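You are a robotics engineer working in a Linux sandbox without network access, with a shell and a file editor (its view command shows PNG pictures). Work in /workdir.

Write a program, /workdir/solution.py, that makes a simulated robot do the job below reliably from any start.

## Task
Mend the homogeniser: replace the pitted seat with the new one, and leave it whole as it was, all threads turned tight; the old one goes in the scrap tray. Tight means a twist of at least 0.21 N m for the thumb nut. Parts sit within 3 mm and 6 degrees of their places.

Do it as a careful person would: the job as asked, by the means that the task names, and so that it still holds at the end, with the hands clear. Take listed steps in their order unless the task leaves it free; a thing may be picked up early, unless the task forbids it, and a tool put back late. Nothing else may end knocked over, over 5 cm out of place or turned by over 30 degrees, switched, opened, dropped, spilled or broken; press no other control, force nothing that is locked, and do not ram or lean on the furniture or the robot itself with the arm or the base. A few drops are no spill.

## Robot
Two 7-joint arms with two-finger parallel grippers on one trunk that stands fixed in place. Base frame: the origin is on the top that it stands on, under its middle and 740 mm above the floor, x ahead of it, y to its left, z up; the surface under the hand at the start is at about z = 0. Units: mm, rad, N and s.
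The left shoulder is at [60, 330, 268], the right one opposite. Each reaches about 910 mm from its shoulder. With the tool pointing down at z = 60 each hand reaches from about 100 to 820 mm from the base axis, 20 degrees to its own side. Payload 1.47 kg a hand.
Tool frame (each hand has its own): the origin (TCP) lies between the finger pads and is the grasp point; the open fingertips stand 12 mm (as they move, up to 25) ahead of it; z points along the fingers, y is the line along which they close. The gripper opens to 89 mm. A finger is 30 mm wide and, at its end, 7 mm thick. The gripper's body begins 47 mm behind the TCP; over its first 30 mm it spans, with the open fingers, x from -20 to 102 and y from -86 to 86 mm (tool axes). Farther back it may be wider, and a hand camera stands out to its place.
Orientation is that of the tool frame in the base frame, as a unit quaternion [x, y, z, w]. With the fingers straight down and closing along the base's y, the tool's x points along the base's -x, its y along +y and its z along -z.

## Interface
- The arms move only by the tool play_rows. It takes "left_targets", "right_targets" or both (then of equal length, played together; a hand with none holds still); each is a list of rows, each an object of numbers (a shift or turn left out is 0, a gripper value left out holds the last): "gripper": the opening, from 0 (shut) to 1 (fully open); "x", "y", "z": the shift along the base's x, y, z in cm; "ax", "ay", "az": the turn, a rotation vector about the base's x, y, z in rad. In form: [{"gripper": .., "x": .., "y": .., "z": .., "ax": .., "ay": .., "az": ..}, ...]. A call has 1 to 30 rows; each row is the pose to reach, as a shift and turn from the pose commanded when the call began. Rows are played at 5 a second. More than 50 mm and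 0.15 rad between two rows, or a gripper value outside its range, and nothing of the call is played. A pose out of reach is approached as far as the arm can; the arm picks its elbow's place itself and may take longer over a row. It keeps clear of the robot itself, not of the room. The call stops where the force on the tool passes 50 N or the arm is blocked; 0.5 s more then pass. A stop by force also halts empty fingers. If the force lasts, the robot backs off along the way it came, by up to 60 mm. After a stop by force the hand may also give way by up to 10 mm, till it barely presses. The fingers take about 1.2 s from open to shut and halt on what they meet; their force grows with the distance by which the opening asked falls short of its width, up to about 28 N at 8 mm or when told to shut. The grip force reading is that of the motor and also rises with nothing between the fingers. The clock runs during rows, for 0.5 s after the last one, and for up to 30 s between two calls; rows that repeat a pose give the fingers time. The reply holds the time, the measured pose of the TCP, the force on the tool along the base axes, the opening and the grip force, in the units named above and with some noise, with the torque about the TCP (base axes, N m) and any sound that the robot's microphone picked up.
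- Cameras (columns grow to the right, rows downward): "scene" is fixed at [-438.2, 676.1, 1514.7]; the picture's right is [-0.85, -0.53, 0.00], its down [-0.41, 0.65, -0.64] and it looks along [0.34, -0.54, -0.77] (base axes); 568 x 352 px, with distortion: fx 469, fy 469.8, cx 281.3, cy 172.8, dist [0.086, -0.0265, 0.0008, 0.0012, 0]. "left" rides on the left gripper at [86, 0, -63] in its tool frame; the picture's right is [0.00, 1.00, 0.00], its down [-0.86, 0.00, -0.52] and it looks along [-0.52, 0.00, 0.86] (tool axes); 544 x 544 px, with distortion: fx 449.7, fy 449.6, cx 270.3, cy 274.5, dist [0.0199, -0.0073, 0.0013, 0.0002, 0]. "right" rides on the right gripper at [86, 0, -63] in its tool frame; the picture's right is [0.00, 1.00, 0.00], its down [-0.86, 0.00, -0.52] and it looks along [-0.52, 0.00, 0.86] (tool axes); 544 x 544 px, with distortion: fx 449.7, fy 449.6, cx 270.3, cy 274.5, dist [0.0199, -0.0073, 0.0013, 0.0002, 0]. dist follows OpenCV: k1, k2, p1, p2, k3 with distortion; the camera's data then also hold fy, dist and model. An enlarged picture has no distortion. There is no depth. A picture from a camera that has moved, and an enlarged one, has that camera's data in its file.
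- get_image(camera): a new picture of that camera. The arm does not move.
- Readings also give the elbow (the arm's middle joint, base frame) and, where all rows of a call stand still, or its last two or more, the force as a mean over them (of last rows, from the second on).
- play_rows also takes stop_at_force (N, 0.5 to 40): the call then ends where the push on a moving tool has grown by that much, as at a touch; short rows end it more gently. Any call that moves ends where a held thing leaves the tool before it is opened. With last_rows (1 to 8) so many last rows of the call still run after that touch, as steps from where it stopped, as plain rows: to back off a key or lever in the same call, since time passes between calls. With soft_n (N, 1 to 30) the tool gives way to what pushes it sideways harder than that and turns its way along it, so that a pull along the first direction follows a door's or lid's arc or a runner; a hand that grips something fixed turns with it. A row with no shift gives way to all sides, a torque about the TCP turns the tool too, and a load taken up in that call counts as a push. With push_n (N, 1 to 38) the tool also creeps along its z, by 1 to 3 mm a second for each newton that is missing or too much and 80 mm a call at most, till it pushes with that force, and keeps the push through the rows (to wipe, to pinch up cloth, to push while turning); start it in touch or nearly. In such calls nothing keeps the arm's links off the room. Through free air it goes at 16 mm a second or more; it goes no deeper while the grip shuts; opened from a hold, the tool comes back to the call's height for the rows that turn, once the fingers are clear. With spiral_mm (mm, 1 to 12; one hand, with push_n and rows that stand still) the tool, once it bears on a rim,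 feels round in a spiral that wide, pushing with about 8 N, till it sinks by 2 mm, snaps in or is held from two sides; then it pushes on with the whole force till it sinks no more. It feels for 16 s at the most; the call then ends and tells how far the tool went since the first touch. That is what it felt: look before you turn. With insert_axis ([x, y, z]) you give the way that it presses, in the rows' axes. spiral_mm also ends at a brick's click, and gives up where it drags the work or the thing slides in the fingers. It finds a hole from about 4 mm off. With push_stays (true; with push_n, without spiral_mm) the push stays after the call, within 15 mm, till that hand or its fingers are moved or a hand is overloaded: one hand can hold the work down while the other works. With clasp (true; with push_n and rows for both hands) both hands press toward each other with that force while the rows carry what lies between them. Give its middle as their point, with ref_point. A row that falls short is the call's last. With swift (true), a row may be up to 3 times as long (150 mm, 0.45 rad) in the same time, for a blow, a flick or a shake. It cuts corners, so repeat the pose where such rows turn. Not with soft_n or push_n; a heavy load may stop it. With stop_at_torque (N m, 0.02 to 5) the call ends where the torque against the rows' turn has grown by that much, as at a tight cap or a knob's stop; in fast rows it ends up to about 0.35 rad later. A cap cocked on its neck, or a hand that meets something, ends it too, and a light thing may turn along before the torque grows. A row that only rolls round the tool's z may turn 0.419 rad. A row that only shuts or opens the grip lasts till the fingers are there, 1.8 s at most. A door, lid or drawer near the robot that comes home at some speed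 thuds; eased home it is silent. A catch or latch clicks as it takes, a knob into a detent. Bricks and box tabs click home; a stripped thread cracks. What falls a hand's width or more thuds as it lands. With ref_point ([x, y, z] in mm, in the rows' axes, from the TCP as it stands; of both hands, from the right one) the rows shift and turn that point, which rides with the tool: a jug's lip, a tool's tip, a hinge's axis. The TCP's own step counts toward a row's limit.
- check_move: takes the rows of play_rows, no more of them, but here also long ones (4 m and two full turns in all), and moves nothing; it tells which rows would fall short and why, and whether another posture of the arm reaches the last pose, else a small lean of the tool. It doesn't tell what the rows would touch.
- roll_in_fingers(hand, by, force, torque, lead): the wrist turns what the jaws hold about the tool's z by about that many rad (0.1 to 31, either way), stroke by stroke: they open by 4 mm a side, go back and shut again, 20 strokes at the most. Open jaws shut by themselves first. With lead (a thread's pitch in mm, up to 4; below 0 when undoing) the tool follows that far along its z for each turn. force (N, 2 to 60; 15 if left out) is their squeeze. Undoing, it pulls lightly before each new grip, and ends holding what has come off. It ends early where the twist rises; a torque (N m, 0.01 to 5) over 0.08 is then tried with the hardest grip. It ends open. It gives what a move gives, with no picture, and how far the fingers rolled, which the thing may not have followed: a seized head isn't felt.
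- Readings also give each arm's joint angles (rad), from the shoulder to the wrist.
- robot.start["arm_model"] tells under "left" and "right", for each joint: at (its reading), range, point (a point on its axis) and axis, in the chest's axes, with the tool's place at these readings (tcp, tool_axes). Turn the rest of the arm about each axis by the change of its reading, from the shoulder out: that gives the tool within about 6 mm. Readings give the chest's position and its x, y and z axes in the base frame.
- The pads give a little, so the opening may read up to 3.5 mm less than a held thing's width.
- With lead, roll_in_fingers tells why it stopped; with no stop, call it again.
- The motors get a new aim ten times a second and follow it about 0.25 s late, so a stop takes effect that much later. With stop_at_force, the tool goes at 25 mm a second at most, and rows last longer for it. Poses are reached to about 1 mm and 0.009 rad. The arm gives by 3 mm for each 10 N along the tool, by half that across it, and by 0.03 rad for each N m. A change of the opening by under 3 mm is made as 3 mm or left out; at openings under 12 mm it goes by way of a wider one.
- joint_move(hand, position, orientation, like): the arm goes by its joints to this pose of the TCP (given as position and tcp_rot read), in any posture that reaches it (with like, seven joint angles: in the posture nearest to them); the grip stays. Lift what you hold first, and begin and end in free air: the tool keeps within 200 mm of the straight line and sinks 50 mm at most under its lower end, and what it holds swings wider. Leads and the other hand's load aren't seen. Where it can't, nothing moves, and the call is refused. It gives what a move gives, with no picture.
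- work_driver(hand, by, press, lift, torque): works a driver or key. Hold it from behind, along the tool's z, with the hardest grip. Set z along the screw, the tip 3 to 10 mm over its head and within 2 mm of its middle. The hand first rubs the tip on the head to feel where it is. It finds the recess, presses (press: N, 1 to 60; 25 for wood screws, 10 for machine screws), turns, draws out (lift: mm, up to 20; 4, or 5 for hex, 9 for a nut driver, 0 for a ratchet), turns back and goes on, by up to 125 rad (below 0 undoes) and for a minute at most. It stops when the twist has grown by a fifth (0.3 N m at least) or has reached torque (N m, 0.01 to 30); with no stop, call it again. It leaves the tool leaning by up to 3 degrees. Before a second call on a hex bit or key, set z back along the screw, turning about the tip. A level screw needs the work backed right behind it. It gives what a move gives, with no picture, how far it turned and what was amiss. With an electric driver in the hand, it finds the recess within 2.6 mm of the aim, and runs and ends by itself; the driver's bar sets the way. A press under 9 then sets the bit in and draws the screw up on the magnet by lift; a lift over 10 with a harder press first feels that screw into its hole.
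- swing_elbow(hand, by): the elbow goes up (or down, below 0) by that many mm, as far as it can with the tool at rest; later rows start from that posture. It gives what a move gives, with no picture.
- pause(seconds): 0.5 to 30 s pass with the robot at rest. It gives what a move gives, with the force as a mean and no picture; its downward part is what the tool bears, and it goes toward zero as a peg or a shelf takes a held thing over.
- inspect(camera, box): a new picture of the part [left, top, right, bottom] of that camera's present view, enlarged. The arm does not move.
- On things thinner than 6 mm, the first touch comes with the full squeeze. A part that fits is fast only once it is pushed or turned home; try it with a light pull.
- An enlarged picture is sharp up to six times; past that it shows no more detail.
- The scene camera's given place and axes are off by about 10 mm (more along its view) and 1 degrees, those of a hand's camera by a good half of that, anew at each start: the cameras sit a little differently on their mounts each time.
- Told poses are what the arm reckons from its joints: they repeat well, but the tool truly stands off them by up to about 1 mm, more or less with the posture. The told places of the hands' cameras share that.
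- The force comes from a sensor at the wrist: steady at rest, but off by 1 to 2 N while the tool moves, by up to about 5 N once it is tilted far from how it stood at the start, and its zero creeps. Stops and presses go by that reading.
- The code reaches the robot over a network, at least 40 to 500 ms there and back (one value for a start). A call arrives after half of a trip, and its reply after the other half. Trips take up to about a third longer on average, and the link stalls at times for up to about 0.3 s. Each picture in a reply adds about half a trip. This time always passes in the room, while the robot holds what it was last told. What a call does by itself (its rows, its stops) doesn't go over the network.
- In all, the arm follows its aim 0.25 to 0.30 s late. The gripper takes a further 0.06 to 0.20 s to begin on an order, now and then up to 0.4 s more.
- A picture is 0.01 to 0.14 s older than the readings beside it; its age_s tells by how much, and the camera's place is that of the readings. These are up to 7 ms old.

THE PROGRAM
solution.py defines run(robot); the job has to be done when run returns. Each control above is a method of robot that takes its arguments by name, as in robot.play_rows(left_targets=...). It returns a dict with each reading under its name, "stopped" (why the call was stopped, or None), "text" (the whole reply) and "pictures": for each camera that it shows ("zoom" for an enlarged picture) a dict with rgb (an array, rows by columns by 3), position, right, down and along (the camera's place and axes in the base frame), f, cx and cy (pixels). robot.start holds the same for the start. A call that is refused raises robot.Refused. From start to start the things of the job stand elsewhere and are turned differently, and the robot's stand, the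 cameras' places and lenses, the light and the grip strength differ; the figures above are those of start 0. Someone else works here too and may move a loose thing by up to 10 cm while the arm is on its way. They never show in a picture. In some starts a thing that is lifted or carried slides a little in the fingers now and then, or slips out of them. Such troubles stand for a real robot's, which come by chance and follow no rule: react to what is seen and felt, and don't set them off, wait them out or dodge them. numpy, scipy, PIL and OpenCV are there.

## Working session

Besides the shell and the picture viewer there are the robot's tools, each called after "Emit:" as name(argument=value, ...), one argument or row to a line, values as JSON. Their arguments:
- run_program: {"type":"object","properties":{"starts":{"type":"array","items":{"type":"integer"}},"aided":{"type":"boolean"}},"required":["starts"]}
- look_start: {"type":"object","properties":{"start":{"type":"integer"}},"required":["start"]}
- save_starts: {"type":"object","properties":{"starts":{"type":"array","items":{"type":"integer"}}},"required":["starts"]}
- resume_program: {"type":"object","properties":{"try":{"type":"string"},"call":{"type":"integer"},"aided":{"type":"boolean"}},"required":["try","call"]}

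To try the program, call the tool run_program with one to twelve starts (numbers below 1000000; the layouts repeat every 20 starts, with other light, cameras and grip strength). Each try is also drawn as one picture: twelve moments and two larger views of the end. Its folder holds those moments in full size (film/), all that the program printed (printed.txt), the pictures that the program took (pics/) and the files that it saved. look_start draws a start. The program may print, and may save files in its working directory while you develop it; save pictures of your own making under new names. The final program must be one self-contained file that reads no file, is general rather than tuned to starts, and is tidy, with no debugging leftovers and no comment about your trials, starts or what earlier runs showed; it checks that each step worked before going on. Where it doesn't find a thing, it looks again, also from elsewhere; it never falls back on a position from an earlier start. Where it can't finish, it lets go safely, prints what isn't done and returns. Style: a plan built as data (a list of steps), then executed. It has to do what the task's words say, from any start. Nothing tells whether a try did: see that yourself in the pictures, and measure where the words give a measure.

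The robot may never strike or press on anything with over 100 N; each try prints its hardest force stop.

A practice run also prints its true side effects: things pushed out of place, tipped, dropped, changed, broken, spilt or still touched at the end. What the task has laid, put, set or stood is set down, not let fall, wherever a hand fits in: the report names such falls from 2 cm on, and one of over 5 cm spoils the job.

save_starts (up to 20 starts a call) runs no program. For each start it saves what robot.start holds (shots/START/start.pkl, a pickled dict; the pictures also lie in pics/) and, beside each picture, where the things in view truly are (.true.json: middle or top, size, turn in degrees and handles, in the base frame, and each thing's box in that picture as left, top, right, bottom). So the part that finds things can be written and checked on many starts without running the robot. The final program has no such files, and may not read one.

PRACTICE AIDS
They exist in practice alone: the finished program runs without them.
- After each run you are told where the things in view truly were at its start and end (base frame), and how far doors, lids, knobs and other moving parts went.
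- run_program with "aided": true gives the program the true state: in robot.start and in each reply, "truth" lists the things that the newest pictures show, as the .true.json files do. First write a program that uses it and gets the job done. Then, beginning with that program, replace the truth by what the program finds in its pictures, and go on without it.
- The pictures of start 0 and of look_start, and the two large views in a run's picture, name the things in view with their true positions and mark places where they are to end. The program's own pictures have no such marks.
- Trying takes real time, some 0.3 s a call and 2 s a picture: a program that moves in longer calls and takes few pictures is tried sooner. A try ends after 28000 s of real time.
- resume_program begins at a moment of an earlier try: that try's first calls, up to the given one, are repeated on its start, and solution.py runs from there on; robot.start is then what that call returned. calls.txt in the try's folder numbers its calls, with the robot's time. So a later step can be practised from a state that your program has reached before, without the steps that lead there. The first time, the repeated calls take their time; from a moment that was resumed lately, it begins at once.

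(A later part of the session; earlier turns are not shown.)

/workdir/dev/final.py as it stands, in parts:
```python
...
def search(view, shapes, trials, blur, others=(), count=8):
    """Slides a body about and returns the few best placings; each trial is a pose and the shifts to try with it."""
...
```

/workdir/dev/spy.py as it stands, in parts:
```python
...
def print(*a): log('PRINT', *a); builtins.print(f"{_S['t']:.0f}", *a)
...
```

Emit:
run_program(
  starts=[120,121,122,123,124,125,126,127,128,129],
  aided=false,
)

```text
start 120: the program ran to its end; ended at 1107 s after 554 calls; force stops 0; side effects: none; picture: runs/058_start120/film.png
truly, at the start (base frame, mm): homogeniser block middle [173.0, -30.0, 61.0], turned -128.0 degrees; valve guide middle [173.0, -30.0, 44.0], turned -128.0 degrees; valve plunger middle [173.0, -30.0, 77.0], turned -128.0 degrees; valve spring middle [173.0, -30.0, 82.0], turned -129.0 degrees; yoke middle [173.0, -30.0, 100.0], turned -128.0 degrees; thumb nut middle [198.0, 1.0, 114.0], turned -128.0 degrees; thumb nut middle [148.0, -62.0, 114.0], turned -128.0 degrees; leaflet middle [481.0, -296.0, 133.0], turned -94.0 degrees; scrap tray middle [295.0, -658.0, 9.0], turned -81.0 degrees; spares tray middle [301.0, 215.0, 9.0], turned -95.0 degrees; wipes pack middle [585.0, -670.0, 38.0], turned -90.0 degrees
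truly, at the end (base frame, mm): homogeniser block middle [173.0, -31.0, 61.0], turned -128.0 degrees; new seat middle [173.0, -30.0, 33.0], turned 172.0 degrees; valve guide middle [174.0, -30.0, 44.0], turned -128.0 degrees; valve plunger middle [174.0, -30.0, 77.0], turned -128.0 degrees; valve spring middle [174.0, -30.0, 82.0], turned -129.0 degrees; yoke middle [173.0, -31.0, 100.0], turned -128.0 degrees; thumb nut middle [198.0, 1.0, 114.0], turned 149.0 degrees; thumb nut middle [148.0, -62.0, 114.0], turned -16.0 degrees; pitted seat middle [296.0, -660.0, 13.0], turned 129.0 degrees; scrap top [295.0, -658.0, 4.0], turned -81.0 degrees; scrap tray middle [295.0, -658.0, 9.0], turned -81.0 degrees; wipes pack middle [585.0, -670.0, 38.0], turned -90.0 degrees
The homogeniser is mended.

start 121: the program ran to its end; ended at 1335 s after 616 calls; force stops 0; side effects: none; picture: runs/058_start121/film.png
truly, at the start (base frame, mm): homogeniser block middle [298.0, -115.0, 61.0], turned -74.0 degrees; new seat middle [348.0, 299.0, 13.0], turned -88.0 degrees; valve guide middle [298.0, -115.0, 44.0], turned -74.0 degrees; valve plunger middle [298.0, -115.0, 77.0], turned -74.0 degrees; valve spring middle [298.0, -115.0, 82.0], turned -74.0 degrees; yoke middle [298.0, -115.0, 100.0], turned -73.0 degrees; thumb nut middle [287.0, -77.0, 114.0], turned -74.0 degrees; thumb nut middle [309.0, -153.0, 114.0], turned -74.0 degrees; scrap top [330.0, -428.0, 4.0], turned -103.0 degrees; leaflet middle [521.0, -71.0, 133.0], turned -83.0 degrees; scrap tray middle [330.0, -428.0, 9.0], turned -103.0 degrees
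truly, at the end (base frame, mm): homogeniser block middle [297.0, -115.0, 61.0], turned -74.0 degrees; new seat middle [297.0, -115.0, 33.0], turned -163.0 degrees; valve guide middle [297.0, -116.0, 44.0], turned -75.0 degrees; valve plunger middle [297.0, -115.0, 77.0], turned -73.0 degrees; valve spring middle [297.0, -115.0, 82.0], turned -73.0 degrees; yoke middle [296.0, -115.0, 100.0], turned -74.0 degrees; thumb nut middle [285.0, -77.0, 114.0], turned -120.0 degrees; thumb nut middle [308.0, -154.0, 114.0], turned 18.0 degrees; pitted seat middle [332.0, -428.0, 13.0], turned 167.0 degrees; scrap top [331.0, -428.0, 4.0], turned -103.0 degrees; scrap tray middle [331.0, -428.0, 9.0], turned -103.0 degrees
The homogeniser is mended.

start 122: the program ran to its end; ended at 1038 s after 550 calls; force stops 0; side effects: none; picture: runs/058_start122/film.png
truly, at the start (base frame, mm): homogeniser block middle [289.0, -150.0, 61.0], turned -115.0 degrees; valve guide middle [289.0, -150.0, 44.0], turned -115.0 degrees; valve plunger middle [289.0, -150.0, 77.0], turned -115.0 degrees; valve spring middle [289.0, -150.0, 82.0], turned -115.0 degrees; yoke middle [289.0, -150.0, 100.0], turned -115.0 degrees; thumb nut middle [306.0, -114.0, 114.0], turned -115.0 degrees; thumb nut middle [272.0, -186.0, 114.0], turned -115.0 degrees; scrap top [328.0, -466.0, 4.0], turned -99.0 degrees; leaflet middle [505.0, -133.0, 133.0], turned -89.0 degrees; scrap tray middle [328.0, -466.0, 9.0], turned -99.0 degrees; wipes pack middle [585.0, -570.0, 38.0], turned -90.0 degrees
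truly, at the end (base frame, mm): homogeniser block middle [288.0, -150.0, 61.0], turned -115.0 degrees; new seat middle [288.0, -150.0, 33.0], turned 155.0 degrees; valve guide middle [288.0, -149.0, 44.0], turned -116.0 degrees; valve plunger middle [289.0, -149.0, 77.0], turned -115.0 degrees; valve spring middle [289.0, -149.0, 82.0], turned -116.0 degrees; yoke middle [289.0, -150.0, 100.0], turned -115.0 degrees; thumb nut middle [305.0, -114.0, 114.0], turned 110.0 degrees; thumb nut middle [271.0, -186.0, 114.0], turned -44.0 degrees; pitted seat middle [328.0, -468.0, 13.0], turned 141.0 degrees; scrap top [328.0, -466.0, 4.0], turned -99.0 degrees; scrap tray middle [328.0, -466.0, 9.0], turned -99.0 degrees; wipes pack middle [585.0, -570.0, 38.0], turned -90.0 degrees
The homogeniser is mended.

start 123: the program ran to its end; ended at 1183 s after 546 calls; force stops 0; side effects: none; picture: runs/058_start123/film.png
truly, at the start (base frame, mm): homogeniser block middle [334.0, -244.0, 61.0], turned -123.0 degrees; new seat middle [349.0, 235.0, 13.0], turned -88.0 degrees; valve guide middle [334.0, -244.0, 44.0], turned -123.0 degrees; valve plunger middle [334.0, -244.0, 77.0], turned -123.0 degrees; valve spring middle [334.0, -244.0, 82.0], turned -123.0 degrees; yoke middle [334.0, -244.0, 100.0], turned -123.0 degrees; thumb nut middle [356.0, -211.0, 114.0], turned -123.0 degrees; thumb nut middle [312.0, -277.0, 114.0], turned -123.0 degrees; scrap top [372.0, -533.0, 4.0], turned -64.0 degrees; leaflet middle [583.0, -127.0, 133.0], turned -98.0 degrees; scrap tray middle [372.0, -533.0, 9.0], turned -64.0 degrees; spares tray middle [357.0, 235.0, 9.0], turned -88.0 degrees
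truly, at the end (base frame, mm): homogeniser block middle [334.0, -244.0, 61.0], turned -123.0 degrees; valve guide middle [335.0, -244.0, 44.0], turned -123.0 degrees; valve plunger middle [335.0, -244.0, 77.0], turned -123.0 degrees; valve spring middle [335.0, -244.0, 82.0], turned -124.0 degrees; yoke middle [335.0, -244.0, 100.0], turned -124.0 degrees; thumb nut middle [356.0, -211.0, 114.0], turned 163.0 degrees; thumb nut middle [312.0, -278.0, 114.0], turned -110.0 degrees; pitted seat middle [373.0, -533.0, 13.0], turned 146.0 degrees; scrap top [372.0, -533.0, 4.0], turned -64.0 degrees; scrap tray middle [372.0, -533.0, 9.0], turned -64.0 degrees
The homogeniser is mended.

start 124: the program ran to its end; ended at 1156 s after 562 calls; force stops 0; side effects: none; picture: runs/058_start124/film.png
truly, at the start (base frame, mm): homogeniser block middle [326.0, -195.0, 61.0], turned -59.0 degrees; new seat middle [348.0, 379.0, 13.0], turned -90.0 degrees; valve guide middle [326.0, -195.0, 44.0], turned -59.0 degrees; valve plunger middle [326.0, -195.0, 77.0], turned -59.0 degrees; valve spring middle [326.0, -195.0, 82.0], turned -59.0 degrees; yoke middle [326.0, -195.0, 100.0], turned -59.0 degrees; thumb nut middle [305.0, -161.0, 114.0], turned -59.0 degrees; thumb nut middle [347.0, -230.0, 114.0], turned -59.0 degrees; scrap top [376.0, -442.0, 4.0], turned -55.0 degrees; leaflet middle [552.0, 26.0, 133.0], turned -86.0 degrees; scrap tray middle [376.0, -442.0, 9.0], turned -55.0 degrees
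truly, at the end (base frame, mm): homogeniser block middle [326.0, -195.0, 61.0], turned -58.0 degrees; new seat middle [326.0, -195.0, 33.0], turned -149.0 degrees; valve guide middle [326.0, -196.0, 44.0], turned -58.0 degrees; valve plunger middle [326.0, -195.0, 77.0], turned -58.0 degrees; valve spring middle [326.0, -195.0, 82.0], turned -58.0 degrees; yoke middle [327.0, -196.0, 100.0], turned -58.0 degrees; thumb nut middle [305.0, -161.0, 114.0], turned -94.0 degrees; thumb nut middle [347.0, -230.0, 114.0], turned -150.0 degrees; pitted seat middle [378.0, -443.0, 13.0], turned -25.0 degrees; scrap top [376.0, -442.0, 4.0], turned -55.0 degrees; scrap tray middle [376.0, -442.0, 9.0], turned -55.0 degrees
The homogeniser is mended.

start 125: the program ran to its end; ended at 2554 s after 860 calls; force stops 0; side effects: hg seat on the floor; picture: runs/058_start125/film.png
truly, at the start (base frame, mm): homogeniser block middle [184.0, 58.0, 61.0], turned -148.0 degrees; new seat middle [387.0, 200.0, 13.0], turned -108.0 degrees; valve guide middle [184.0, 58.0, 44.0], turned -148.0 degrees; valve plunger middle [184.0, 57.0, 77.0], turned -148.0 degrees; yoke middle [184.0, 57.0, 100.0], turned -147.0 degrees; thumb nut middle [218.0, 79.0, 114.0], turned -148.0 degrees; thumb nut middle [150.0, 36.0, 114.0], turned -148.0 degrees; scrap top [334.0, -519.0, 4.0], turned -59.0 degrees; leaflet middle [589.0, -225.0, 133.0], turned -87.0 degrees; spares tray middle [394.0, 198.0, 9.0], turned -108.0 degrees; scrap tray middle [334.0, -519.0, 9.0], turned -59.0 degrees; glove pack middle [635.0, 320.0, 38.0], turned -90.0 degrees
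truly, at the end (base frame, mm): homogeniser block middle [183.0, 61.0, 61.0], turned -145.0 degrees; valve guide middle [340.0, -219.0, 14.0], turned -148.0 degrees; valve plunger middle [340.0, -219.0, 43.0], turned -148.0 degrees; valve spring middle [340.0, -219.0, 48.0], turned -148.0 degrees; yoke middle [301.0, -119.0, 6.0], turned -147.0 degrees; thumb nut middle [220.0, -60.0, 9.0], turned 131.0 degrees; thumb nut middle [300.0, -19.0, 9.0], turned 44.0 degrees; pitted seat middle [337.0, -520.0, 13.0], turned 152.0 degrees; scrap top [334.0, -519.0, 4.0], turned -59.0 degrees; scrap tray middle [334.0, -519.0, 9.0], turned -59.0 degrees
fit new seat: the new seat slipped out of the fingers
fit new seat: the fingers missed the new seat
fit new seat: no hand gets a close look at the new seat
fit new seat: the fingers missed the new seat
fit new seat: the fingers missed the new seat
fit new seat: no hand gets a close look at the new seat
fit new seat: no hand gets a close look at the new seat
fit new seat: no hand gets a close look at the new seat
fit new seat: the fingers missed the new seat
fit new seat: no hand gets a close look at the new seat
Not done: fit new seat; fit guide; fit plunger; fit spring; fit yoke; fit second nut; fit first nut; run_down first nut; run_down second nut; tighten second nut first nut; inspect yoke first nut second nut

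start 126: the program ran to its end; ended at 1222 s after 560 calls; force stops 0; side effects: none; picture: runs/058_start126/film.png
truly, at the start (base frame, mm): homogeniser block middle [223.0, -121.0, 61.0], turned -91.0 degrees; new seat middle [331.0, 217.0, 13.0], turned -93.0 degrees; valve guide middle [223.0, -121.0, 44.0], turned -91.0 degrees; valve plunger middle [223.0, -121.0, 77.0], turned -91.0 degrees; yoke middle [223.0, -121.0, 100.0], turned -91.0 degrees; thumb nut middle [224.0, -81.0, 114.0], turned -91.0 degrees; thumb nut middle [222.0, -161.0, 114.0], turned -91.0 degrees; leaflet middle [496.0, -107.0, 133.0], turned -94.0 degrees; wipes pack middle [585.0, -620.0, 38.0], turned -90.0 degrees; scrap tray middle [272.0, -618.0, 9.0], turned -109.0 degrees; spares tray middle [339.0, 217.0, 9.0], turned -93.0 degrees
truly, at the end (base frame, mm): homogeniser block middle [223.0, -121.0, 61.0], turned -91.0 degrees; new seat middle [223.0, -122.0, 33.0], turned -151.0 degrees; valve guide middle [224.0, -121.0, 44.0], turned -91.0 degrees; valve plunger middle [223.0, -121.0, 77.0], turned -91.0 degrees; yoke middle [223.0, -121.0, 100.0], turned -91.0 degrees; thumb nut middle [224.0, -81.0, 114.0], turned -69.0 degrees; thumb nut middle [222.0, -161.0, 114.0], turned -89.0 degrees; pitted seat middle [274.0, -621.0, 13.0], turned 131.0 degrees; scrap top [272.0, -618.0, 4.0], turned -109.0 degrees; scrap tray middle [272.0, -618.0, 9.0], turned -109.0 degrees; wipes pack middle [585.0, -620.0, 38.0], turned -90.0 degrees
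The homogeniser is mended.

start 127: the program ran to its end; ended at 1332 s after 648 calls; force stops 0; side effects: none; picture: runs/058_start127/film.png
truly, at the start (base frame, mm): homogeniser block middle [336.0, -179.0, 61.0], turned -136.0 degrees; new seat middle [373.0, 222.0, 13.0], turned -91.0 degrees; valve guide middle [336.0, -179.0, 44.0], turned -136.0 degrees; valve plunger middle [337.0, -179.0, 77.0], turned -136.0 degrees; valve spring middle [337.0, -179.0, 82.0], turned -136.0 degrees; yoke middle [337.0, -179.0, 100.0], turned -136.0 degrees; thumb nut middle [365.0, -151.0, 114.0], turned -136.0 degrees; thumb nut middle [308.0, -207.0, 114.0], turned -136.0 degrees; scrap top [347.0, -598.0, 4.0], turned -123.0 degrees; leaflet middle [598.0, -262.0, 133.0], turned -89.0 degrees; scrap tray middle [347.0, -598.0, 9.0], turned -123.0 degrees; wipes pack middle [635.0, -670.0, 38.0], turned -90.0 degrees
truly, at the end (base frame, mm): homogeniser block middle [336.0, -179.0, 61.0], turned -136.0 degrees; valve guide middle [336.0, -178.0, 44.0], turned -136.0 degrees; valve plunger middle [336.0, -179.0, 77.0], turned -143.0 degrees; valve spring middle [336.0, -179.0, 82.0], turned -142.0 degrees; yoke middle [336.0, -179.0, 100.0], turned -136.0 degrees; thumb nut middle [365.0, -151.0, 114.0], turned -58.0 degrees; thumb nut middle [307.0, -207.0, 114.0], turned -101.0 degrees; pitted seat middle [349.0, -600.0, 13.0], turned 147.0 degrees; scrap top [347.0, -598.0, 4.0], turned -123.0 degrees; scrap tray middle [347.0, -598.0, 9.0], turned -123.0 degrees
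take off guide: the guide slipped out of the fingers
fit yoke: the fingers missed the yoke
fit second nut: the second nut slipped out of the fingers
The homogeniser is mended.

start 128: the program ran to its end; ended at 1240 s after 575 calls; force stops 0; side effects: none; picture: runs/058_start128/film.png
truly, at the start (base frame, mm): homogeniser block middle [324.0, 252.0, 61.0], turned -95.0 degrees; new seat middle [372.0, 560.0, 13.0], turned -92.0 degrees; valve guide middle [324.0, 252.0, 44.0], turned -95.0 degrees; valve plunger middle [324.0, 252.0, 77.0], turned -95.0 degrees; valve spring middle [325.0, 252.0, 82.0], turned -95.0 degrees; yoke middle [325.0, 252.0, 100.0], turned -95.0 degrees; thumb nut middle [328.0, 292.0, 114.0], turned -95.0 degrees; thumb nut middle [321.0, 212.0, 114.0], turned -95.0 degrees; leaflet middle [555.0, 217.0, 133.0], turned -87.0 degrees; spares tray middle [380.0, 559.0, 9.0], turned -92.0 degrees
truly, at the end (base frame, mm): homogeniser block middle [324.0, 252.0, 61.0], turned -95.0 degrees; valve guide middle [324.0, 251.0, 44.0], turned -95.0 degrees; valve plunger middle [324.0, 252.0, 77.0], turned -94.0 degrees; yoke middle [325.0, 251.0, 100.0], turned -95.0 degrees; thumb nut middle [327.0, 292.0, 114.0], turned 20.0 degrees; thumb nut middle [321.0, 212.0, 114.0], turned -2.0 degrees; spares tray middle [380.0, 559.0, 9.0], turned -92.0 degrees; folded blue t-shirt middle [149.0, -712.0, 29.0], turned -89.0 degrees; folded blue t-shirt middle [156.0, -709.0, 9.0], turned -91.0 degrees
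The homogeniser is mended.

start 129: the program ran to its end; ended at 1071 s after 555 calls; force stops 0; side effects: none; picture: runs/058_start129/film.png
truly, at the start (base frame, mm): homogeniser block middle [256.0, -240.0, 61.0], turned -93.0 degrees; new seat middle [312.0, 272.0, 13.0], turned -90.0 degrees; valve guide middle [256.0, -240.0, 44.0], turned -93.0 degrees; valve plunger middle [256.0, -240.0, 77.0], turned -93.0 degrees; yoke middle [256.0, -240.0, 100.0], turned -92.0 degrees; thumb nut middle [258.0, -200.0, 114.0], turned -93.0 degrees; thumb nut middle [254.0, -280.0, 114.0], turned -93.0 degrees; leaflet middle [503.0, -150.0, 133.0], turned -110.0 degrees; wipes pack middle [585.0, -620.0, 38.0], turned -90.0 degrees; scrap tray middle [283.0, -561.0, 9.0], turned -106.0 degrees
truly, at the end (base frame, mm): homogeniser block middle [256.0, -240.0, 61.0], turned -93.0 degrees; new seat middle [257.0, -240.0, 33.0], turned 177.0 degrees; valve guide middle [257.0, -239.0, 44.0], turned -92.0 degrees; valve plunger middle [257.0, -239.0, 77.0], turned -92.0 degrees; yoke middle [256.0, -240.0, 100.0], turned -93.0 degrees; thumb nut middle [258.0, -200.0, 114.0], turned 140.0 degrees; thumb nut middle [254.0, -280.0, 114.0], turned 95.0 degrees; pitted seat middle [284.0, -563.0, 13.0], turned 134.0 degrees; scrap top [283.0, -562.0, 4.0], turned -106.0 degrees; scrap tray middle [283.0, -562.0, 9.0], turned -106.0 degrees; wipes pack middle [585.0, -620.0, 38.0], turned -90.0 degrees
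The homogeniser is mended.
```

```bash
cd /workdir; cp solution.py dev/sol_058.py; cp -r src dev/src_058; grep -n "left the tool" runs/058_start125/calls.txt | head; n=$(grep -n "left the tool" runs/058_start125/calls.txt | head -1 | cut -d: -f1); sed -n "$((n-10)),$((n+6))p" runs/058_start125/calls.txt | cut -c1-250; echo; grep -n -B8 -A12 "new seat slipped" runs/055_start84/log.txt | cut -c1-170 | head -60; ls runs/058_start125 runs/058_start125/film
```

```text
306- 501.2     see new seat 0.70 (348.9,378.4,4.0 y-90.6 t0.0) err [ 0.9 -0.6  0. ] true yaw -90.0 tilt 0 
307- 502.8   #283 l play1 [348.9,379.1,190.3] h-1 F[0.1,0.1,-0.4] Tz0.0 g42.4 J[-5,-34,-5,154,-3,60,-8]  
308- 504.6   #284 l play6 [349.0,378.6,56.2] h-1 F[0.0,0.1,-0.4] Tz0.0 g42.4 J[-5,-14,-6,164,-3,29,-8]  
309- 506.8   #285 l play8 [348.5,378.9,37.0] h-1 F[0.1,0.3,-0.1] Tz0.0 g42.4 J[-4,-9,-6,165,-2,24,-9]  
310- 508.3   #286 l play1 [348.3,378.9,36.9] h-1 F[0.1,0.0,0.2] Tz0.0 g24.0 J[-4,-9,-6,165,-2,24,-9]  
311- 510.1   #287 l play6 [349.2,378.6,62.7] h-1 F[0.0,0.1,-1.0] Tz0.0 g24.0 J[-5,-15,-6,164,-3,30,-8]  
312- 517.0   #289 l play30 [294.0,-95.7,147.6] h-39 F[0.3,0.2,-0.9] Tz0.0 g24.0 J[26,10,36,121,-8,51,27]  
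313- 518.2   #290 l play7 [311.7,-153.1,179.6] h-51 F[0.1,-0.1,-0.5] Tz0.0 g0.0 J[30,20,37,103,-14,61,21] stopped in row 4 (left hand): the held thing left the tool; the 
314: 518.2 PRINT fit new seat: the new seat slipped out of the fingers
315- 518.2 STEP free_hand cpu 81
316- 519.8   #291 l play1 [311.8,-153.2,179.7] h-51 F[0.0,0.0,-0.4] Tz0.0 g40.0 J[30,20,37,103,-14,61,21]  
317- 520.6   #292 l play1 [311.6,-153.0,190.7] h-51 F[0.1,0.1,0.0] Tz-0.01 g40.0 J[30,20,37,103,-13,62,21]  
318- 520.6    state at call 292
319- 520.6 STEP fit new seat cpu 81
320- 527.6   #294 l play30 [325.3,422.3,352.2] h-13 F[0.0,0.0,-0.3] Tz-0.01 g40.0 J[-1,-39,-12,129,-8,89,-23]  ['heard: thud']
321- 530.1   #295 l play10 [330.0,620.8,400.6] h-0 F[0.2,-0.1,-0.1] Tz0.0 g40.0 J[-7,-17,-33,103,-9,92,-39]  
322- 536.2   #297 r play25 [311.7,-153.1,188.9] h39 F[-0.2,-0.1,0.2] Tz0.01 g41.6 J[32,-30,3,151,2,59,-6]  
323- 536.2   look 33
324- 536.2     see new seat 0.20 (304.3,-30.0,-0.0 y-50.7 t0.0) err [  448.3 -1085.    737. ] true yaw -26.0 tilt 90 
325- 536.2     see new seat 0.04 (339.2,-307.3,12.0 y56.6 t90.0) err [  478.6 -1370.1   740. ] true yaw -26.0 tilt 90 
326- 536.2     see new seat 0.38 (291.7,-161.2,40.5 y-131.1 t60.2) err [  429.4 -1220.8   773. ] true yaw -26.0 tilt 90 
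runs/058_start125:
calls.txt
film
film.png
pics
printed.txt
solution.py

runs/058_start125/film:
00_0s.png
01_76s.png
02_132s.png
03_237s.png
04_369s.png
05_569s.png
06_843s.png
07_1065s.png
08_1325s.png
09_1741s.png
10_2156s.png
11_2554s.pngsed: invalid option -- '1'
Usage: sed [OPTION]... {script-only-if-no-other-script} [input-file]...

  -n, --quiet, --silent
                 suppress automatic printing of pattern space
      --debug
                 annotate program execution
  -e script, --expression=script
                 add the script to the commands to be executed
  -f script-file, --file=script-file
                 add the contents of script-file to the commands to be executed
  --follow-symlinks
                 follow symlinks when processing in place
  -i[SUFFIX], --in-place[=SUFFIX]
                 edit files in place (makes backup if SUFFIX supplied)
  -l N, --line-length=N
                 specify the desired line-wrap length for the 'l' command
  --posix
                 disable all GNU extensions.
  -E, -r, --regexp-extended
                 use extended regular expressions in the script
                 (for portability use POSIX -E).
  -s, --separate
                 consider files as separate rather than as a single,
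                 continuous long stream.
      --sandbox
                 operate in sandbox mode (disable e/r/w commands).
  -u, --unbuffered
                 load minimal amounts of data from the input files and flush
                 the output buffers more often
  -z, --null-data
                 separate lines by NUL characters
      --help     display this help and exit
      --version  output version information and exit

If no -e, --expression, -f, or --file option is given, then the first
non-option argument is taken as the sed script to interpret.  All
remaining arguments are names of input files; if no input files are
specified, then the standard input is read.

GNU sed home page: <https://www.gnu.org/software/sed/>.
General help using GNU software: <https://www.gnu.org/gethelp/>.
```

View /workdir/runs/058_start125/film.png

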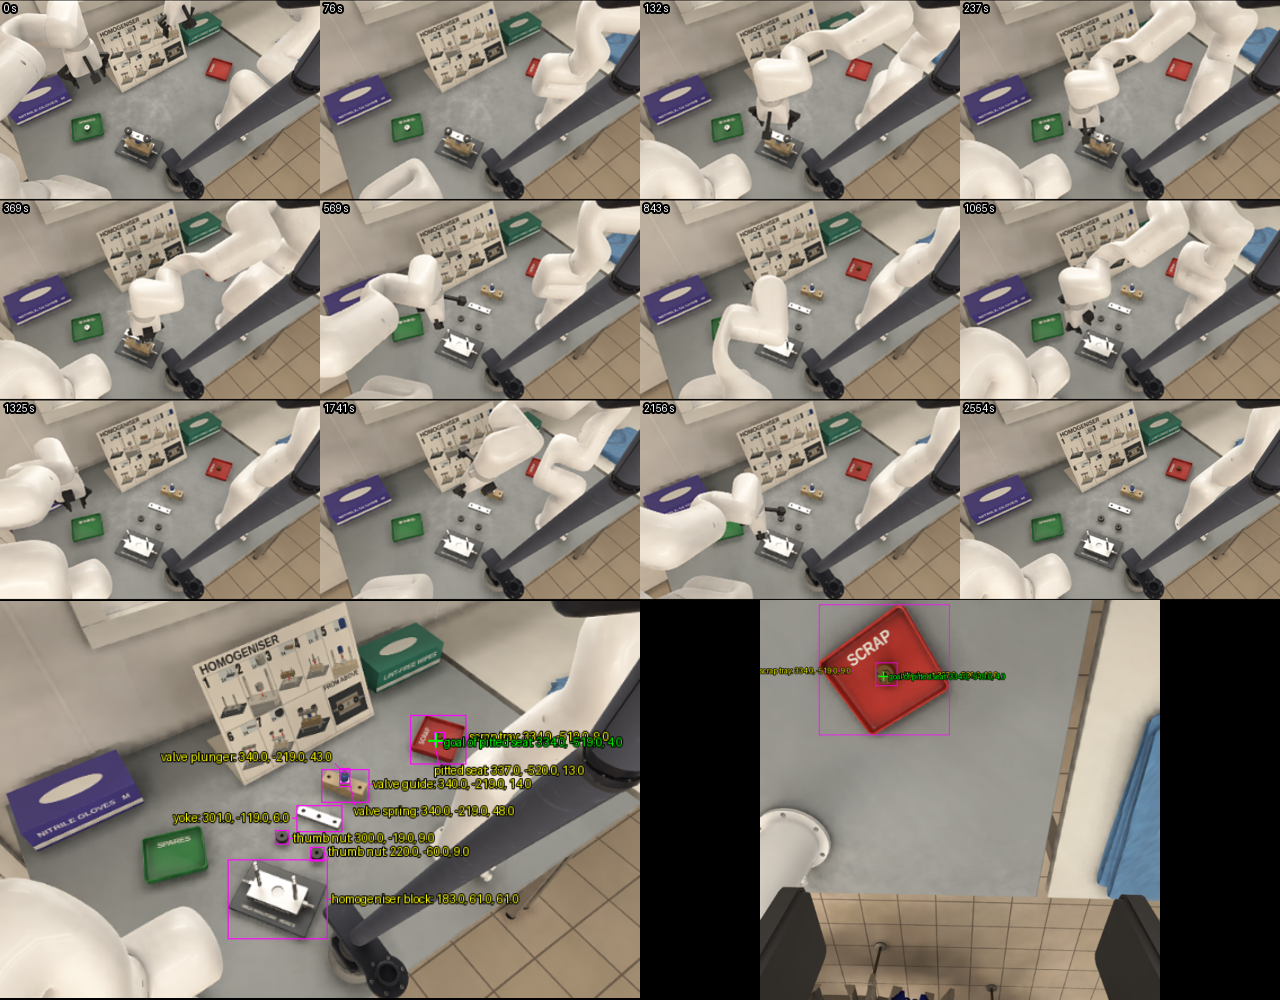

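```bash
cd /workdir; sed -n 268,312p runs/058_start125/calls.txt | cut -c1-200; ls runs/058_start125/pics | tr '\n' ' ' | cut -c1-1500; echo; python3 - <<'E'
import re,glob
# all slips in the logged runs: what, where in the journey, how high
seen=set()
for f in sorted(glob.glob('/workdir/runs/0[3-5]*_start*/log.txt')):
    L=open(f).read().split('\n')
    for i,l in enumerate(L):
        m=re.search(r'PRINT .*: the (.*) slipped',l)
        if m:
            k=i-1
            while '#' not in L[k]: k-=1
            j=k
            while j>0 and not ('play1 ' in L[j] and float(re.search(r' g([\d.]+)',L[j])[1])>5): j-=1
            p=lambda s: re.search(r'\[([^\]]*)\]',s)[1]
            if m[1].endswith('seat'): print(f.split('/')[3],m[1],'t',round(float(L[k].split()[0])-float(L[j].split()[0]),1),'from',p(L[j]),'at',p(L[k]))
E
```

```text
268 498.6 s play_rows
269 500.3 s play_rows
270 503.4 s play_rows
271 504.8 s play_rows
272 509.9 s play_rows
273 510.3 s check_move
274 516.9 s play_rows
275 519.2 s play_rows
276 519.3 s get_image
277 521.1 s play_rows
278 523.1 s play_rows
279 524.4 s play_rows
280 525.9 s play_rows
281 526.2 s check_move
282 527.6 s play_rows
283 527.8 s get_image
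284 528.6 s check_move
285 532.3 s play_rows
286 532.6 s check_move
287 538.0 s play_rows
288 538.2 s get_image
289 539.0 s check_move
290 539.8 s play_rows
291 541.7 s play_rows
292 544.0 s play_rows
293 545.4 s play_rows
294 547.3 s play_rows
295 547.6 s check_move
296 553.7 s play_rows
297 555.2 s play_rows
298 556.0 s play_rows
299 556.6 s check_move
300 557.7 s play_rows
301 557.8 s get_image
302 569.3 s check_move
303 576.1 s play_rows
304 578.0 s play_rows
305 579.0 s swing_elbow
306 580.6 s play_rows
307 584.3 s play_rows
308 585.9 s play_rows
309 587.6 s play_rows
310 590.9 s play_rows
311 591.3 s check_move
312 597.4 s play_rows
000_left.json 000_left.png 000_right.json 000_right.png 000_scene.json 000_scene.png 010_right.json 010_right.png 015_right.json 015_right.png 022_left.json 022_left.png 026_left.json 026_left.png 031_left.json 031_left.png 035_left.json 035_left.png 038_left.json 038_left.png 043_left.json 043_left.png 046_left.json 046_left.png 057_right.json 057_right.png 061_right.json 061_right.png 064_right.json 064_right.png 068_right.json 068_right.png 071_right.json 071_right.png 075_right.json 075_right.png 154_right.json 154_right.png 162_right.json 162_right.png 165_right.json 165_right.png 241_right.json 241_right.png 248_right.json 248_right.png 251_right.json 251_right.png 262_right.json 262_right.png 269_right.json 269_right.png 272_right.json 272_right.png 284_right.json 284_right.png 291_right.json 291_right.png 294_right.json 294_right.png 298_right.json 298_right.png 301_right.json 301_right.png 305_right.json 305_right.png 316_right.json 316_right.png 323_right.json 323_right.png 329_left.json 329_left.png 342_left.json 342_left.png 360_right.json 360_right.png 364_right.json 364_right.png 368_right.json 368_right.png 371_right.json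 371_right.png 375_right.json 375_right.png 379_right.json 379_right.png 383_right.json 383_right.png 386_right.json 386_right.png 391_right.json 391_right.png 394_right.json 394_right.png 397_right.json 397_right.png 402_right.json 402_right.png 409_left.json 409_left.png 413_left.json 413_left.png 416_left.json 416_left.png 420_left.json 420_

037_start7 new seat t 6.3 from 373.3,221.5,36.1 at 216.0,71.6,57.4
038_start2 pitted seat t 2.3 from 288.1,-150.1,56.1 at 287.8,-150.6,101.6
040_start61 pitted seat t 1.9 from 298.8,-115.1,56.0 at 298.0,-115.8,88.1
040_start65 pitted seat t 2.5 from 184.1,56.9,55.8 at 184.0,57.1,89.7
044_start81 new seat t 5.8 from 347.3,298.7,36.2 at 251.5,57.3,74.5
044_start84 pitted seat t 2.3 from 325.6,-196.3,56.0 at 325.7,-195.9,98.3
044_start87 new seat t 6.2 from 373.1,220.8,36.4 at 233.4,101.9,66.2
044_start89 new seat t 6.4 from 312.7,272.3,36.8 at 281.9,7.0,75.1
048_start4 pitted seat t 3.0 from 326.3,-195.4,56.3 at 326.2,-195.0,111.0
048_start4 new seat t 6.9 from 325.1,-195.1,161.1 at 324.9,-194.8,86.5
049_start4 new seat t 7.1 from 325.2,-196.1,161.4 at 325.9,-196.1,86.7
052_start110 pitted seat t 8.9 from 233.5,-235.6,56.0 at 246.0,-274.1,247.9
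052_start110 new seat t 2.5 from 234.7,-239.3,160.1 at 234.5,-238.1,140.5
054_start110 new seat t 10.4 from 233.8,-236.7,161.8 at 234.4,-237.3,66.2
054_start117 new seat t 3.2 from 253.9,623.9,36.1 at 253.3,623.1,65.4
054_start118 new seat t 6.1 from 312.5,527.1,35.9 at 305.9,405.3,74.2
054_start119 pitted seat t 1.7 from 156.0,72.7,56.0 at 156.2,72.8,84.4
054_start84 pitted seat t 8.4 from 325.4,-195.4,55.8 at 361.4,-375.8,73.5
054_start87 new seat t 11.3 from 373.0,221.4,36.6 at 310.3,-151.8,98.7
054_start87 new seat t 23.7 from 272.6,-110.8,32.0 at 326.8,-199.8,127.0
054_start89 new seat t 5.2 from 313.9,273.5,36.6 at 296.0,120.9,66.0
055_start102 new seat t 8.9 from 312.1,273.7,36.1 at 293.8,-40.4,123.0
055_start118 new seat t 6.1 from 313.3,527.5,36.6 at 306.1,408.4,74.4
055_start84 new seat t 9.9 from 348.3,378.9,36.9 at 311.7,-153.1,179.6
055_start94 new seat t 5.1 from 332.7,448.7,36.9 at 369.8,416.6,74.5
055_start94 new seat t 9.2 from 329.8,496.4,36.6 at 381.1,248.6,178.3
```

Emit:
run_program(
  starts=[130,131,132,133,134,135,136,137,138,139],
  aided=false,
)

```text
start 130: the program ran to its end; ended at 1350 s after 621 calls; force stops 0; side effects: none; picture: runs/059_start130/film.png
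truly, at the start (base frame, mm): homogeniser block middle [233.0, -235.0, 61.0], turned -96.0 degrees; new seat middle [298.0, 318.0, 13.0], turned -90.0 degrees; valve guide middle [233.0, -236.0, 44.0], turned -96.0 degrees; valve plunger middle [233.0, -235.0, 77.0], turned -96.0 degrees; valve spring middle [234.0, -235.0, 82.0], turned -96.0 degrees; yoke middle [234.0, -235.0, 100.0], turned -96.0 degrees; thumb nut middle [237.0, -196.0, 114.0], turned -96.0 degrees; thumb nut middle [229.0, -275.0, 114.0], turned -96.0 degrees; scrap top [314.0, -484.0, 4.0], turned -108.0 degrees; leaflet middle [475.0, -123.0, 133.0], turned -99.0 degrees; scrap tray middle [314.0, -484.0, 9.0], turned -108.0 degrees; wipes pack middle [585.0, -570.0, 38.0], turned -90.0 degrees
truly, at the end (base frame, mm): homogeniser block middle [233.0, -235.0, 61.0], turned -96.0 degrees; valve guide middle [234.0, -236.0, 44.0], turned -96.0 degrees; valve plunger middle [233.0, -236.0, 77.0], turned -96.0 degrees; valve spring middle [233.0, -236.0, 82.0], turned -96.0 degrees; yoke middle [234.0, -236.0, 100.0], turned -96.0 degrees; thumb nut middle [237.0, -196.0, 114.0], turned 144.0 degrees; thumb nut middle [229.0, -275.0, 114.0], turned 146.0 degrees; pitted seat middle [315.0, -485.0, 13.0], turned 163.0 degrees; scrap top [314.0, -484.0, 4.0], turned -108.0 degrees; scrap tray middle [314.0, -484.0, 9.0], turned -108.0 degrees; wipes pack middle [585.0, -570.0, 38.0], turned -90.0 degrees
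fit yoke: the fingers missed the yoke
The homogeniser is mended.

start 131: the program ran to its end; ended at 1101 s after 563 calls; force stops 0; side effects: none; picture: runs/059_start131/film.png
truly, at the start (base frame, mm): homogeniser block middle [193.0, 137.0, 61.0], turned -127.0 degrees; new seat middle [366.0, 316.0, 13.0], turned -83.0 degrees; valve guide middle [193.0, 137.0, 44.0], turned -127.0 degrees; valve plunger middle [193.0, 137.0, 77.0], turned -127.0 degrees; valve spring middle [193.0, 137.0, 82.0], turned -127.0 degrees; yoke middle [194.0, 137.0, 100.0], turned -127.0 degrees; thumb nut middle [217.0, 169.0, 114.0], turned -127.0 degrees; thumb nut middle [169.0, 105.0, 114.0], turned -127.0 degrees; scrap top [387.0, -439.0, 4.0], turned -91.0 degrees; spares tray middle [374.0, 317.0, 9.0], turned -83.0 degrees; leaflet middle [591.0, -160.0, 133.0], turned -84.0 degrees; glove pack middle [635.0, 420.0, 38.0], turned -90.0 degrees
truly, at the end (base frame, mm): homogeniser block middle [193.0, 137.0, 61.0], turned -127.0 degrees; valve guide middle [194.0, 137.0, 44.0], turned -127.0 degrees; valve plunger middle [194.0, 137.0, 77.0], turned -126.0 degrees; valve spring middle [194.0, 137.0, 82.0], turned -126.0 degrees; yoke middle [193.0, 137.0, 100.0], turned -127.0 degrees; thumb nut middle [217.0, 169.0, 114.0], turned -56.0 degrees; thumb nut middle [169.0, 105.0, 114.0], turned -22.0 degrees; pitted seat middle [389.0, -440.0, 13.0], turned 149.0 degrees; scrap top [387.0, -439.0, 4.0], turned -91.0 degrees; scrap tray middle [387.0, -439.0, 9.0], turned -91.0 degrees
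The homogeniser is mended.

start 132: the program ran to its end; ended at 1181 s after 589 calls; force stops 0; side effects: none; picture: runs/059_start132/film.png
truly, at the start (base frame, mm): homogeniser block middle [166.0, 18.0, 61.0], turned -135.0 degrees; new seat middle [307.0, 192.0, 13.0], turned -94.0 degrees; valve guide middle [166.0, 18.0, 44.0], turned -135.0 degrees; valve plunger middle [166.0, 18.0, 77.0], turned -135.0 degrees; yoke middle [166.0, 18.0, 100.0], turned -135.0 degrees; thumb nut middle [194.0, 46.0, 114.0], turned -135.0 degrees; thumb nut middle [137.0, -11.0, 114.0], turned -135.0 degrees; scrap top [293.0, -630.0, 4.0], turned -69.0 degrees; leaflet middle [455.0, -293.0, 133.0], turned -99.0 degrees; spares tray middle [315.0, 192.0, 9.0], turned -94.0 degrees; glove pack middle [585.0, 270.0, 38.0], turned -90.0 degrees; scrap tray middle [293.0, -630.0, 9.0], turned -69.0 degrees
truly, at the end (base frame, mm): homogeniser block middle [165.0, 17.0, 61.0], turned -135.0 degrees; valve guide middle [165.0, 18.0, 44.0], turned -135.0 degrees; valve plunger middle [166.0, 18.0, 77.0], turned -136.0 degrees; valve spring middle [166.0, 18.0, 82.0], turned -136.0 degrees; yoke middle [166.0, 18.0, 100.0], turned -135.0 degrees; thumb nut middle [193.0, 46.0, 114.0], turned 25.0 degrees; thumb nut middle [137.0, -11.0, 114.0], turned -33.0 degrees; pitted seat middle [294.0, -631.0, 13.0], turned 141.0 degrees; scrap top [293.0, -630.0, 4.0], turned -69.0 degrees; scrap tray middle [293.0, -630.0, 9.0], turned -69.0 degrees; wipes pack middle [585.0, -670.0, 38.0], turned -90.0 degrees
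The homogeniser is mended.

start 133: the program ran to its end; ended at 1265 s after 582 calls; force stops 0; side effects: none; picture: runs/059_start133/film.png
truly, at the start (base frame, mm): homogeniser block middle [167.0, 138.0, 61.0], turned -136.0 degrees; new seat middle [373.0, 344.0, 13.0], turned -84.0 degrees; valve guide middle [167.0, 138.0, 44.0], turned -136.0 degrees; valve plunger middle [167.0, 138.0, 77.0], turned -136.0 degrees; valve spring middle [167.0, 138.0, 82.0], turned -136.0 degrees; yoke middle [167.0, 138.0, 100.0], turned -136.0 degrees; thumb nut middle [196.0, 166.0, 114.0], turned -136.0 degrees; thumb nut middle [138.0, 110.0, 114.0], turned -136.0 degrees; scrap top [314.0, -440.0, 4.0], turned -104.0 degrees; leaflet middle [552.0, -123.0, 133.0], turned -81.0 degrees; spares tray middle [381.0, 345.0, 9.0], turned -84.0 degrees; glove pack middle [635.0, 420.0, 38.0], turned -90.0 degrees
truly, at the end (base frame, mm): homogeniser block middle [167.0, 138.0, 61.0], turned -136.0 degrees; valve guide middle [167.0, 138.0, 44.0], turned -136.0 degrees; valve plunger middle [167.0, 138.0, 77.0], turned -136.0 degrees; yoke middle [167.0, 139.0, 100.0], turned -136.0 degrees; thumb nut middle [196.0, 166.0, 114.0], turned -156.0 degrees; thumb nut middle [138.0, 110.0, 114.0], turned -78.0 degrees; pitted seat middle [314.0, -442.0, 13.0], turned 167.0 degrees; scrap top [314.0, -440.0, 4.0], turned -104.0 degrees; scrap tray middle [314.0, -440.0, 9.0], turned -104.0 degrees
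The homogeniser is mended.

start 134: the program ran to its end; ended at 1083 s after 561 calls; force stops 0; side effects: none; picture: runs/059_start134/film.png
truly, at the start (base frame, mm): homogeniser block middle [361.0, 216.0, 61.0], turned -65.0 degrees; new seat middle [333.0, 449.0, 13.0], turned -86.0 degrees; valve guide middle [361.0, 216.0, 44.0], turned -65.0 degrees; valve plunger middle [361.0, 216.0, 77.0], turned -65.0 degrees; valve spring middle [361.0, 216.0, 82.0], turned -65.0 degrees; yoke middle [361.0, 216.0, 100.0], turned -65.0 degrees; thumb nut middle [344.0, 252.0, 114.0], turned -65.0 degrees; thumb nut middle [378.0, 179.0, 114.0], turned -65.0 degrees; scrap top [312.0, -304.0, 4.0], turned -81.0 degrees; leaflet middle [581.0, -11.0, 133.0], turned -94.0 degrees; spares tray middle [341.0, 450.0, 9.0], turned -86.0 degrees
truly, at the end (base frame, mm): homogeniser block middle [361.0, 215.0, 61.0], turned -65.0 degrees; valve guide middle [361.0, 215.0, 44.0], turned -65.0 degrees; valve plunger middle [361.0, 215.0, 77.0], turned -65.0 degrees; valve spring middle [361.0, 215.0, 82.0], turned -65.0 degrees; yoke middle [362.0, 215.0, 100.0], turned -65.0 degrees; thumb nut middle [344.0, 252.0, 114.0], turned 69.0 degrees; thumb nut middle [378.0, 179.0, 114.0], turned 12.0 degrees; pitted seat middle [314.0, -303.0, 13.0], turned -171.0 degrees; scrap top [313.0, -304.0, 4.0], turned -81.0 degrees; spares tray middle [341.0, 450.0, 9.0], turned -86.0 degrees
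The homogeniser is mended.

start 135: the program ran to its end; ended at 1265 s after 598 calls; force stops 0; side effects: none; picture: runs/059_start135/film.png
truly, at the start (base frame, mm): homogeniser block middle [160.0, 135.0, 61.0], turned -120.0 degrees; new seat middle [272.0, 615.0, 13.0], turned -90.0 degrees; valve guide middle [160.0, 135.0, 44.0], turned -120.0 degrees; yoke middle [160.0, 135.0, 100.0], turned -120.0 degrees; thumb nut middle [180.0, 170.0, 114.0], turned -120.0 degrees; thumb nut middle [140.0, 100.0, 114.0], turned -120.0 degrees; scrap top [331.0, -265.0, 4.0], turned -93.0 degrees; leaflet middle [497.0, 261.0, 133.0], turned -81.0 degrees; wipes pack middle [585.0, -270.0, 38.0], turned -90.0 degrees; scrap tray middle [331.0, -265.0, 9.0], turned -93.0 degrees
truly, at the end (base frame, mm): homogeniser block middle [160.0, 135.0, 61.0], turned -120.0 degrees; valve guide middle [160.0, 134.0, 44.0], turned -120.0 degrees; valve plunger middle [160.0, 135.0, 77.0], turned -119.0 degrees; yoke middle [160.0, 136.0, 100.0], turned -119.0 degrees; thumb nut middle [180.0, 170.0, 114.0], turned 118.0 degrees; thumb nut middle [140.0, 100.0, 114.0], turned -83.0 degrees; spares tray middle [280.0, 615.0, 9.0], turned -90.0 degrees; folded blue t-shirt middle [99.0, -662.0, 29.0], turned -89.0 degrees; glove pack middle [585.0, 670.0, 38.0], turned -90.0 degrees
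The homogeniser is mended.

start 136: the program ran to its end; ended at 1025 s after 552 calls; force stops 0; side effects: none; picture: runs/059_start136/film.png
truly, at the start (base frame, mm): homogeniser block middle [234.0, -141.0, 61.0], turned -119.0 degrees; new seat middle [344.0, 162.0, 13.0], turned -89.0 degrees; valve guide middle [234.0, -141.0, 44.0], turned -119.0 degrees; valve plunger middle [234.0, -141.0, 77.0], turned -119.0 degrees; valve spring middle [234.0, -141.0, 82.0], turned -119.0 degrees; yoke middle [235.0, -141.0, 100.0], turned -119.0 degrees; thumb nut middle [254.0, -106.0, 114.0], turned -119.0 degrees; thumb nut middle [215.0, -176.0, 114.0], turned -119.0 degrees; scrap top [391.0, -605.0, 4.0], turned -67.0 degrees; leaflet middle [529.0, -238.0, 133.0], turned -81.0 degrees; scrap tray middle [391.0, -605.0, 9.0], turned -67.0 degrees; spares tray middle [352.0, 163.0, 9.0], turned -89.0 degrees; wipes pack middle [635.0, -670.0, 38.0], turned -90.0 degrees
truly, at the end (base frame, mm): homogeniser block middle [234.0, -141.0, 61.0], turned -119.0 degrees; new seat middle [234.0, -141.0, 33.0], turned -179.0 degrees; valve guide middle [234.0, -141.0, 44.0], turned -120.0 degrees; valve plunger middle [234.0, -140.0, 77.0], turned -119.0 degrees; valve spring middle [234.0, -140.0, 82.0], turned -119.0 degrees; yoke middle [234.0, -141.0, 100.0], turned -119.0 degrees; thumb nut middle [253.0, -106.0, 114.0], turned -47.0 degrees; thumb nut middle [214.0, -176.0, 114.0], turned 10.0 degrees; pitted seat middle [393.0, -607.0, 13.0], turned 151.0 degrees; scrap top [391.0, -605.0, 4.0], turned -67.0 degrees; scrap tray middle [391.0, -605.0, 9.0], turned -67.0 degrees
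The homogeniser is mended.

start 137: the program ran to its end; ended at 1333 s after 583 calls; force stops 0; side effects: none; picture: runs/059_start137/film.png
truly, at the start (base frame, mm): homogeniser block middle [124.0, -27.0, 61.0], turned -92.0 degrees; valve guide middle [124.0, -27.0, 44.0], turned -92.0 degrees; valve plunger middle [124.0, -27.0, 77.0], turned -92.0 degrees; valve spring middle [124.0, -27.0, 82.0], turned -92.0 degrees; yoke middle [124.0, -27.0, 100.0], turned -92.0 degrees; thumb nut middle [125.0, 13.0, 114.0], turned -92.0 degrees; thumb nut middle [123.0, -67.0, 114.0], turned -92.0 degrees; scrap top [343.0, -158.0, 4.0], turned -113.0 degrees; leaflet middle [537.0, 259.0, 133.0], turned -102.0 degrees; scrap tray middle [343.0, -158.0, 9.0], turned -113.0 degrees; wipes pack middle [585.0, -270.0, 38.0], turned -90.0 degrees
truly, at the end (base frame, mm): homogeniser block middle [124.0, -27.0, 61.0], turned -92.0 degrees; valve guide middle [124.0, -28.0, 44.0], turned -91.0 degrees; valve plunger middle [124.0, -28.0, 77.0], turned -91.0 degrees; valve spring middle [124.0, -28.0, 82.0], turned -91.0 degrees; yoke middle [123.0, -28.0, 100.0], turned -92.0 degrees; thumb nut middle [125.0, 13.0, 114.0], turned -158.0 degrees; thumb nut middle [123.0, -67.0, 114.0], turned -65.0 degrees; pitted seat middle [345.0, -157.0, 13.0], turned -143.0 degrees; scrap top [343.0, -157.0, 4.0], turned -113.0 degrees; glove pack middle [585.0, 670.0, 38.0], turned -90.0 degrees; folded blue t-shirt middle [99.0, -662.0, 29.0], turned -89.0 degrees
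fit second nut: the fingers missed the second nut
The homogeniser is mended.

start 138: the program ran to its end; ended at 1327 s after 617 calls; force stops 0; side effects: none; picture: runs/059_start138/film.png
truly, at the start (base frame, mm): homogeniser block middle [296.0, 233.0, 61.0], turned -102.0 degrees; new seat middle [313.0, 528.0, 13.0], turned -87.0 degrees; valve guide middle [296.0, 233.0, 44.0], turned -102.0 degrees; valve plunger middle [296.0, 233.0, 77.0], turned -102.0 degrees; valve spring middle [296.0, 233.0, 82.0], turned -102.0 degrees; yoke middle [297.0, 233.0, 100.0], turned -102.0 degrees; thumb nut middle [304.0, 272.0, 114.0], turned -102.0 degrees; thumb nut middle [288.0, 193.0, 114.0], turned -102.0 degrees; leaflet middle [540.0, 53.0, 133.0], turned -80.0 degrees; spares tray middle [321.0, 528.0, 9.0], turned -87.0 degrees; glove pack middle [585.0, 570.0, 38.0], turned -90.0 degrees; scrap tray middle [323.0, -277.0, 9.0], turned -96.0 degrees
truly, at the end (base frame, mm): homogeniser block middle [296.0, 233.0, 61.0], turned -102.0 degrees; valve guide middle [296.0, 233.0, 44.0], turned -102.0 degrees; valve plunger middle [296.0, 233.0, 77.0], turned -102.0 degrees; valve spring middle [296.0, 233.0, 82.0], turned -102.0 degrees; yoke middle [296.0, 232.0, 100.0], turned -102.0 degrees; thumb nut middle [304.0, 272.0, 114.0], turned -157.0 degrees; thumb nut middle [288.0, 194.0, 114.0], turned -134.0 degrees; spares tray middle [321.0, 528.0, 9.0], turned -87.0 degrees; glove pack middle [585.0, 570.0, 38.0], turned -90.0 degrees
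unscrew first nut: the first nut slipped out of the fingers
The homogeniser is mended.

start 139: the program ran to its end; ended at 1176 s after 562 calls; force stops 0; side effects: none; picture: runs/059_start139/film.png
truly, at the start (base frame, mm): homogeniser block middle [157.0, 72.0, 61.0], turned -126.0 degrees; new seat middle [300.0, 306.0, 13.0], turned -93.0 degrees; valve guide middle [157.0, 72.0, 44.0], turned -126.0 degrees; valve plunger middle [157.0, 73.0, 77.0], turned -126.0 degrees; valve spring middle [157.0, 72.0, 82.0], turned -127.0 degrees; yoke middle [157.0, 73.0, 100.0], turned -126.0 degrees; thumb nut middle [181.0, 105.0, 114.0], turned -126.0 degrees; thumb nut middle [133.0, 40.0, 114.0], turned -126.0 degrees; scrap top [323.0, -457.0, 4.0], turned -73.0 degrees; leaflet middle [545.0, -1.0, 133.0], turned -91.0 degrees; spares tray middle [308.0, 305.0, 9.0], turned -93.0 degrees; glove pack middle [585.0, 370.0, 38.0], turned -90.0 degrees
truly, at the end (base frame, mm): homogeniser block middle [157.0, 72.0, 61.0], turned -126.0 degrees; valve guide middle [157.0, 73.0, 44.0], turned -127.0 degrees; valve plunger middle [157.0, 73.0, 77.0], turned -127.0 degrees; valve spring middle [157.0, 73.0, 82.0], turned -127.0 degrees; yoke middle [156.0, 73.0, 100.0], turned -126.0 degrees; thumb nut middle [180.0, 105.0, 114.0], turned 102.0 degrees; thumb nut middle [133.0, 40.0, 114.0], turned 57.0 degrees; pitted seat middle [325.0, -458.0, 13.0], turned 167.0 degrees; scrap top [323.0, -457.0, 4.0], turned -73.0 degrees; scrap tray middle [323.0, -457.0, 9.0], turned -73.0 degrees; wipes pack middle [585.0, -570.0, 38.0], turned -90.0 degrees
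The homogeniser is mended.
```

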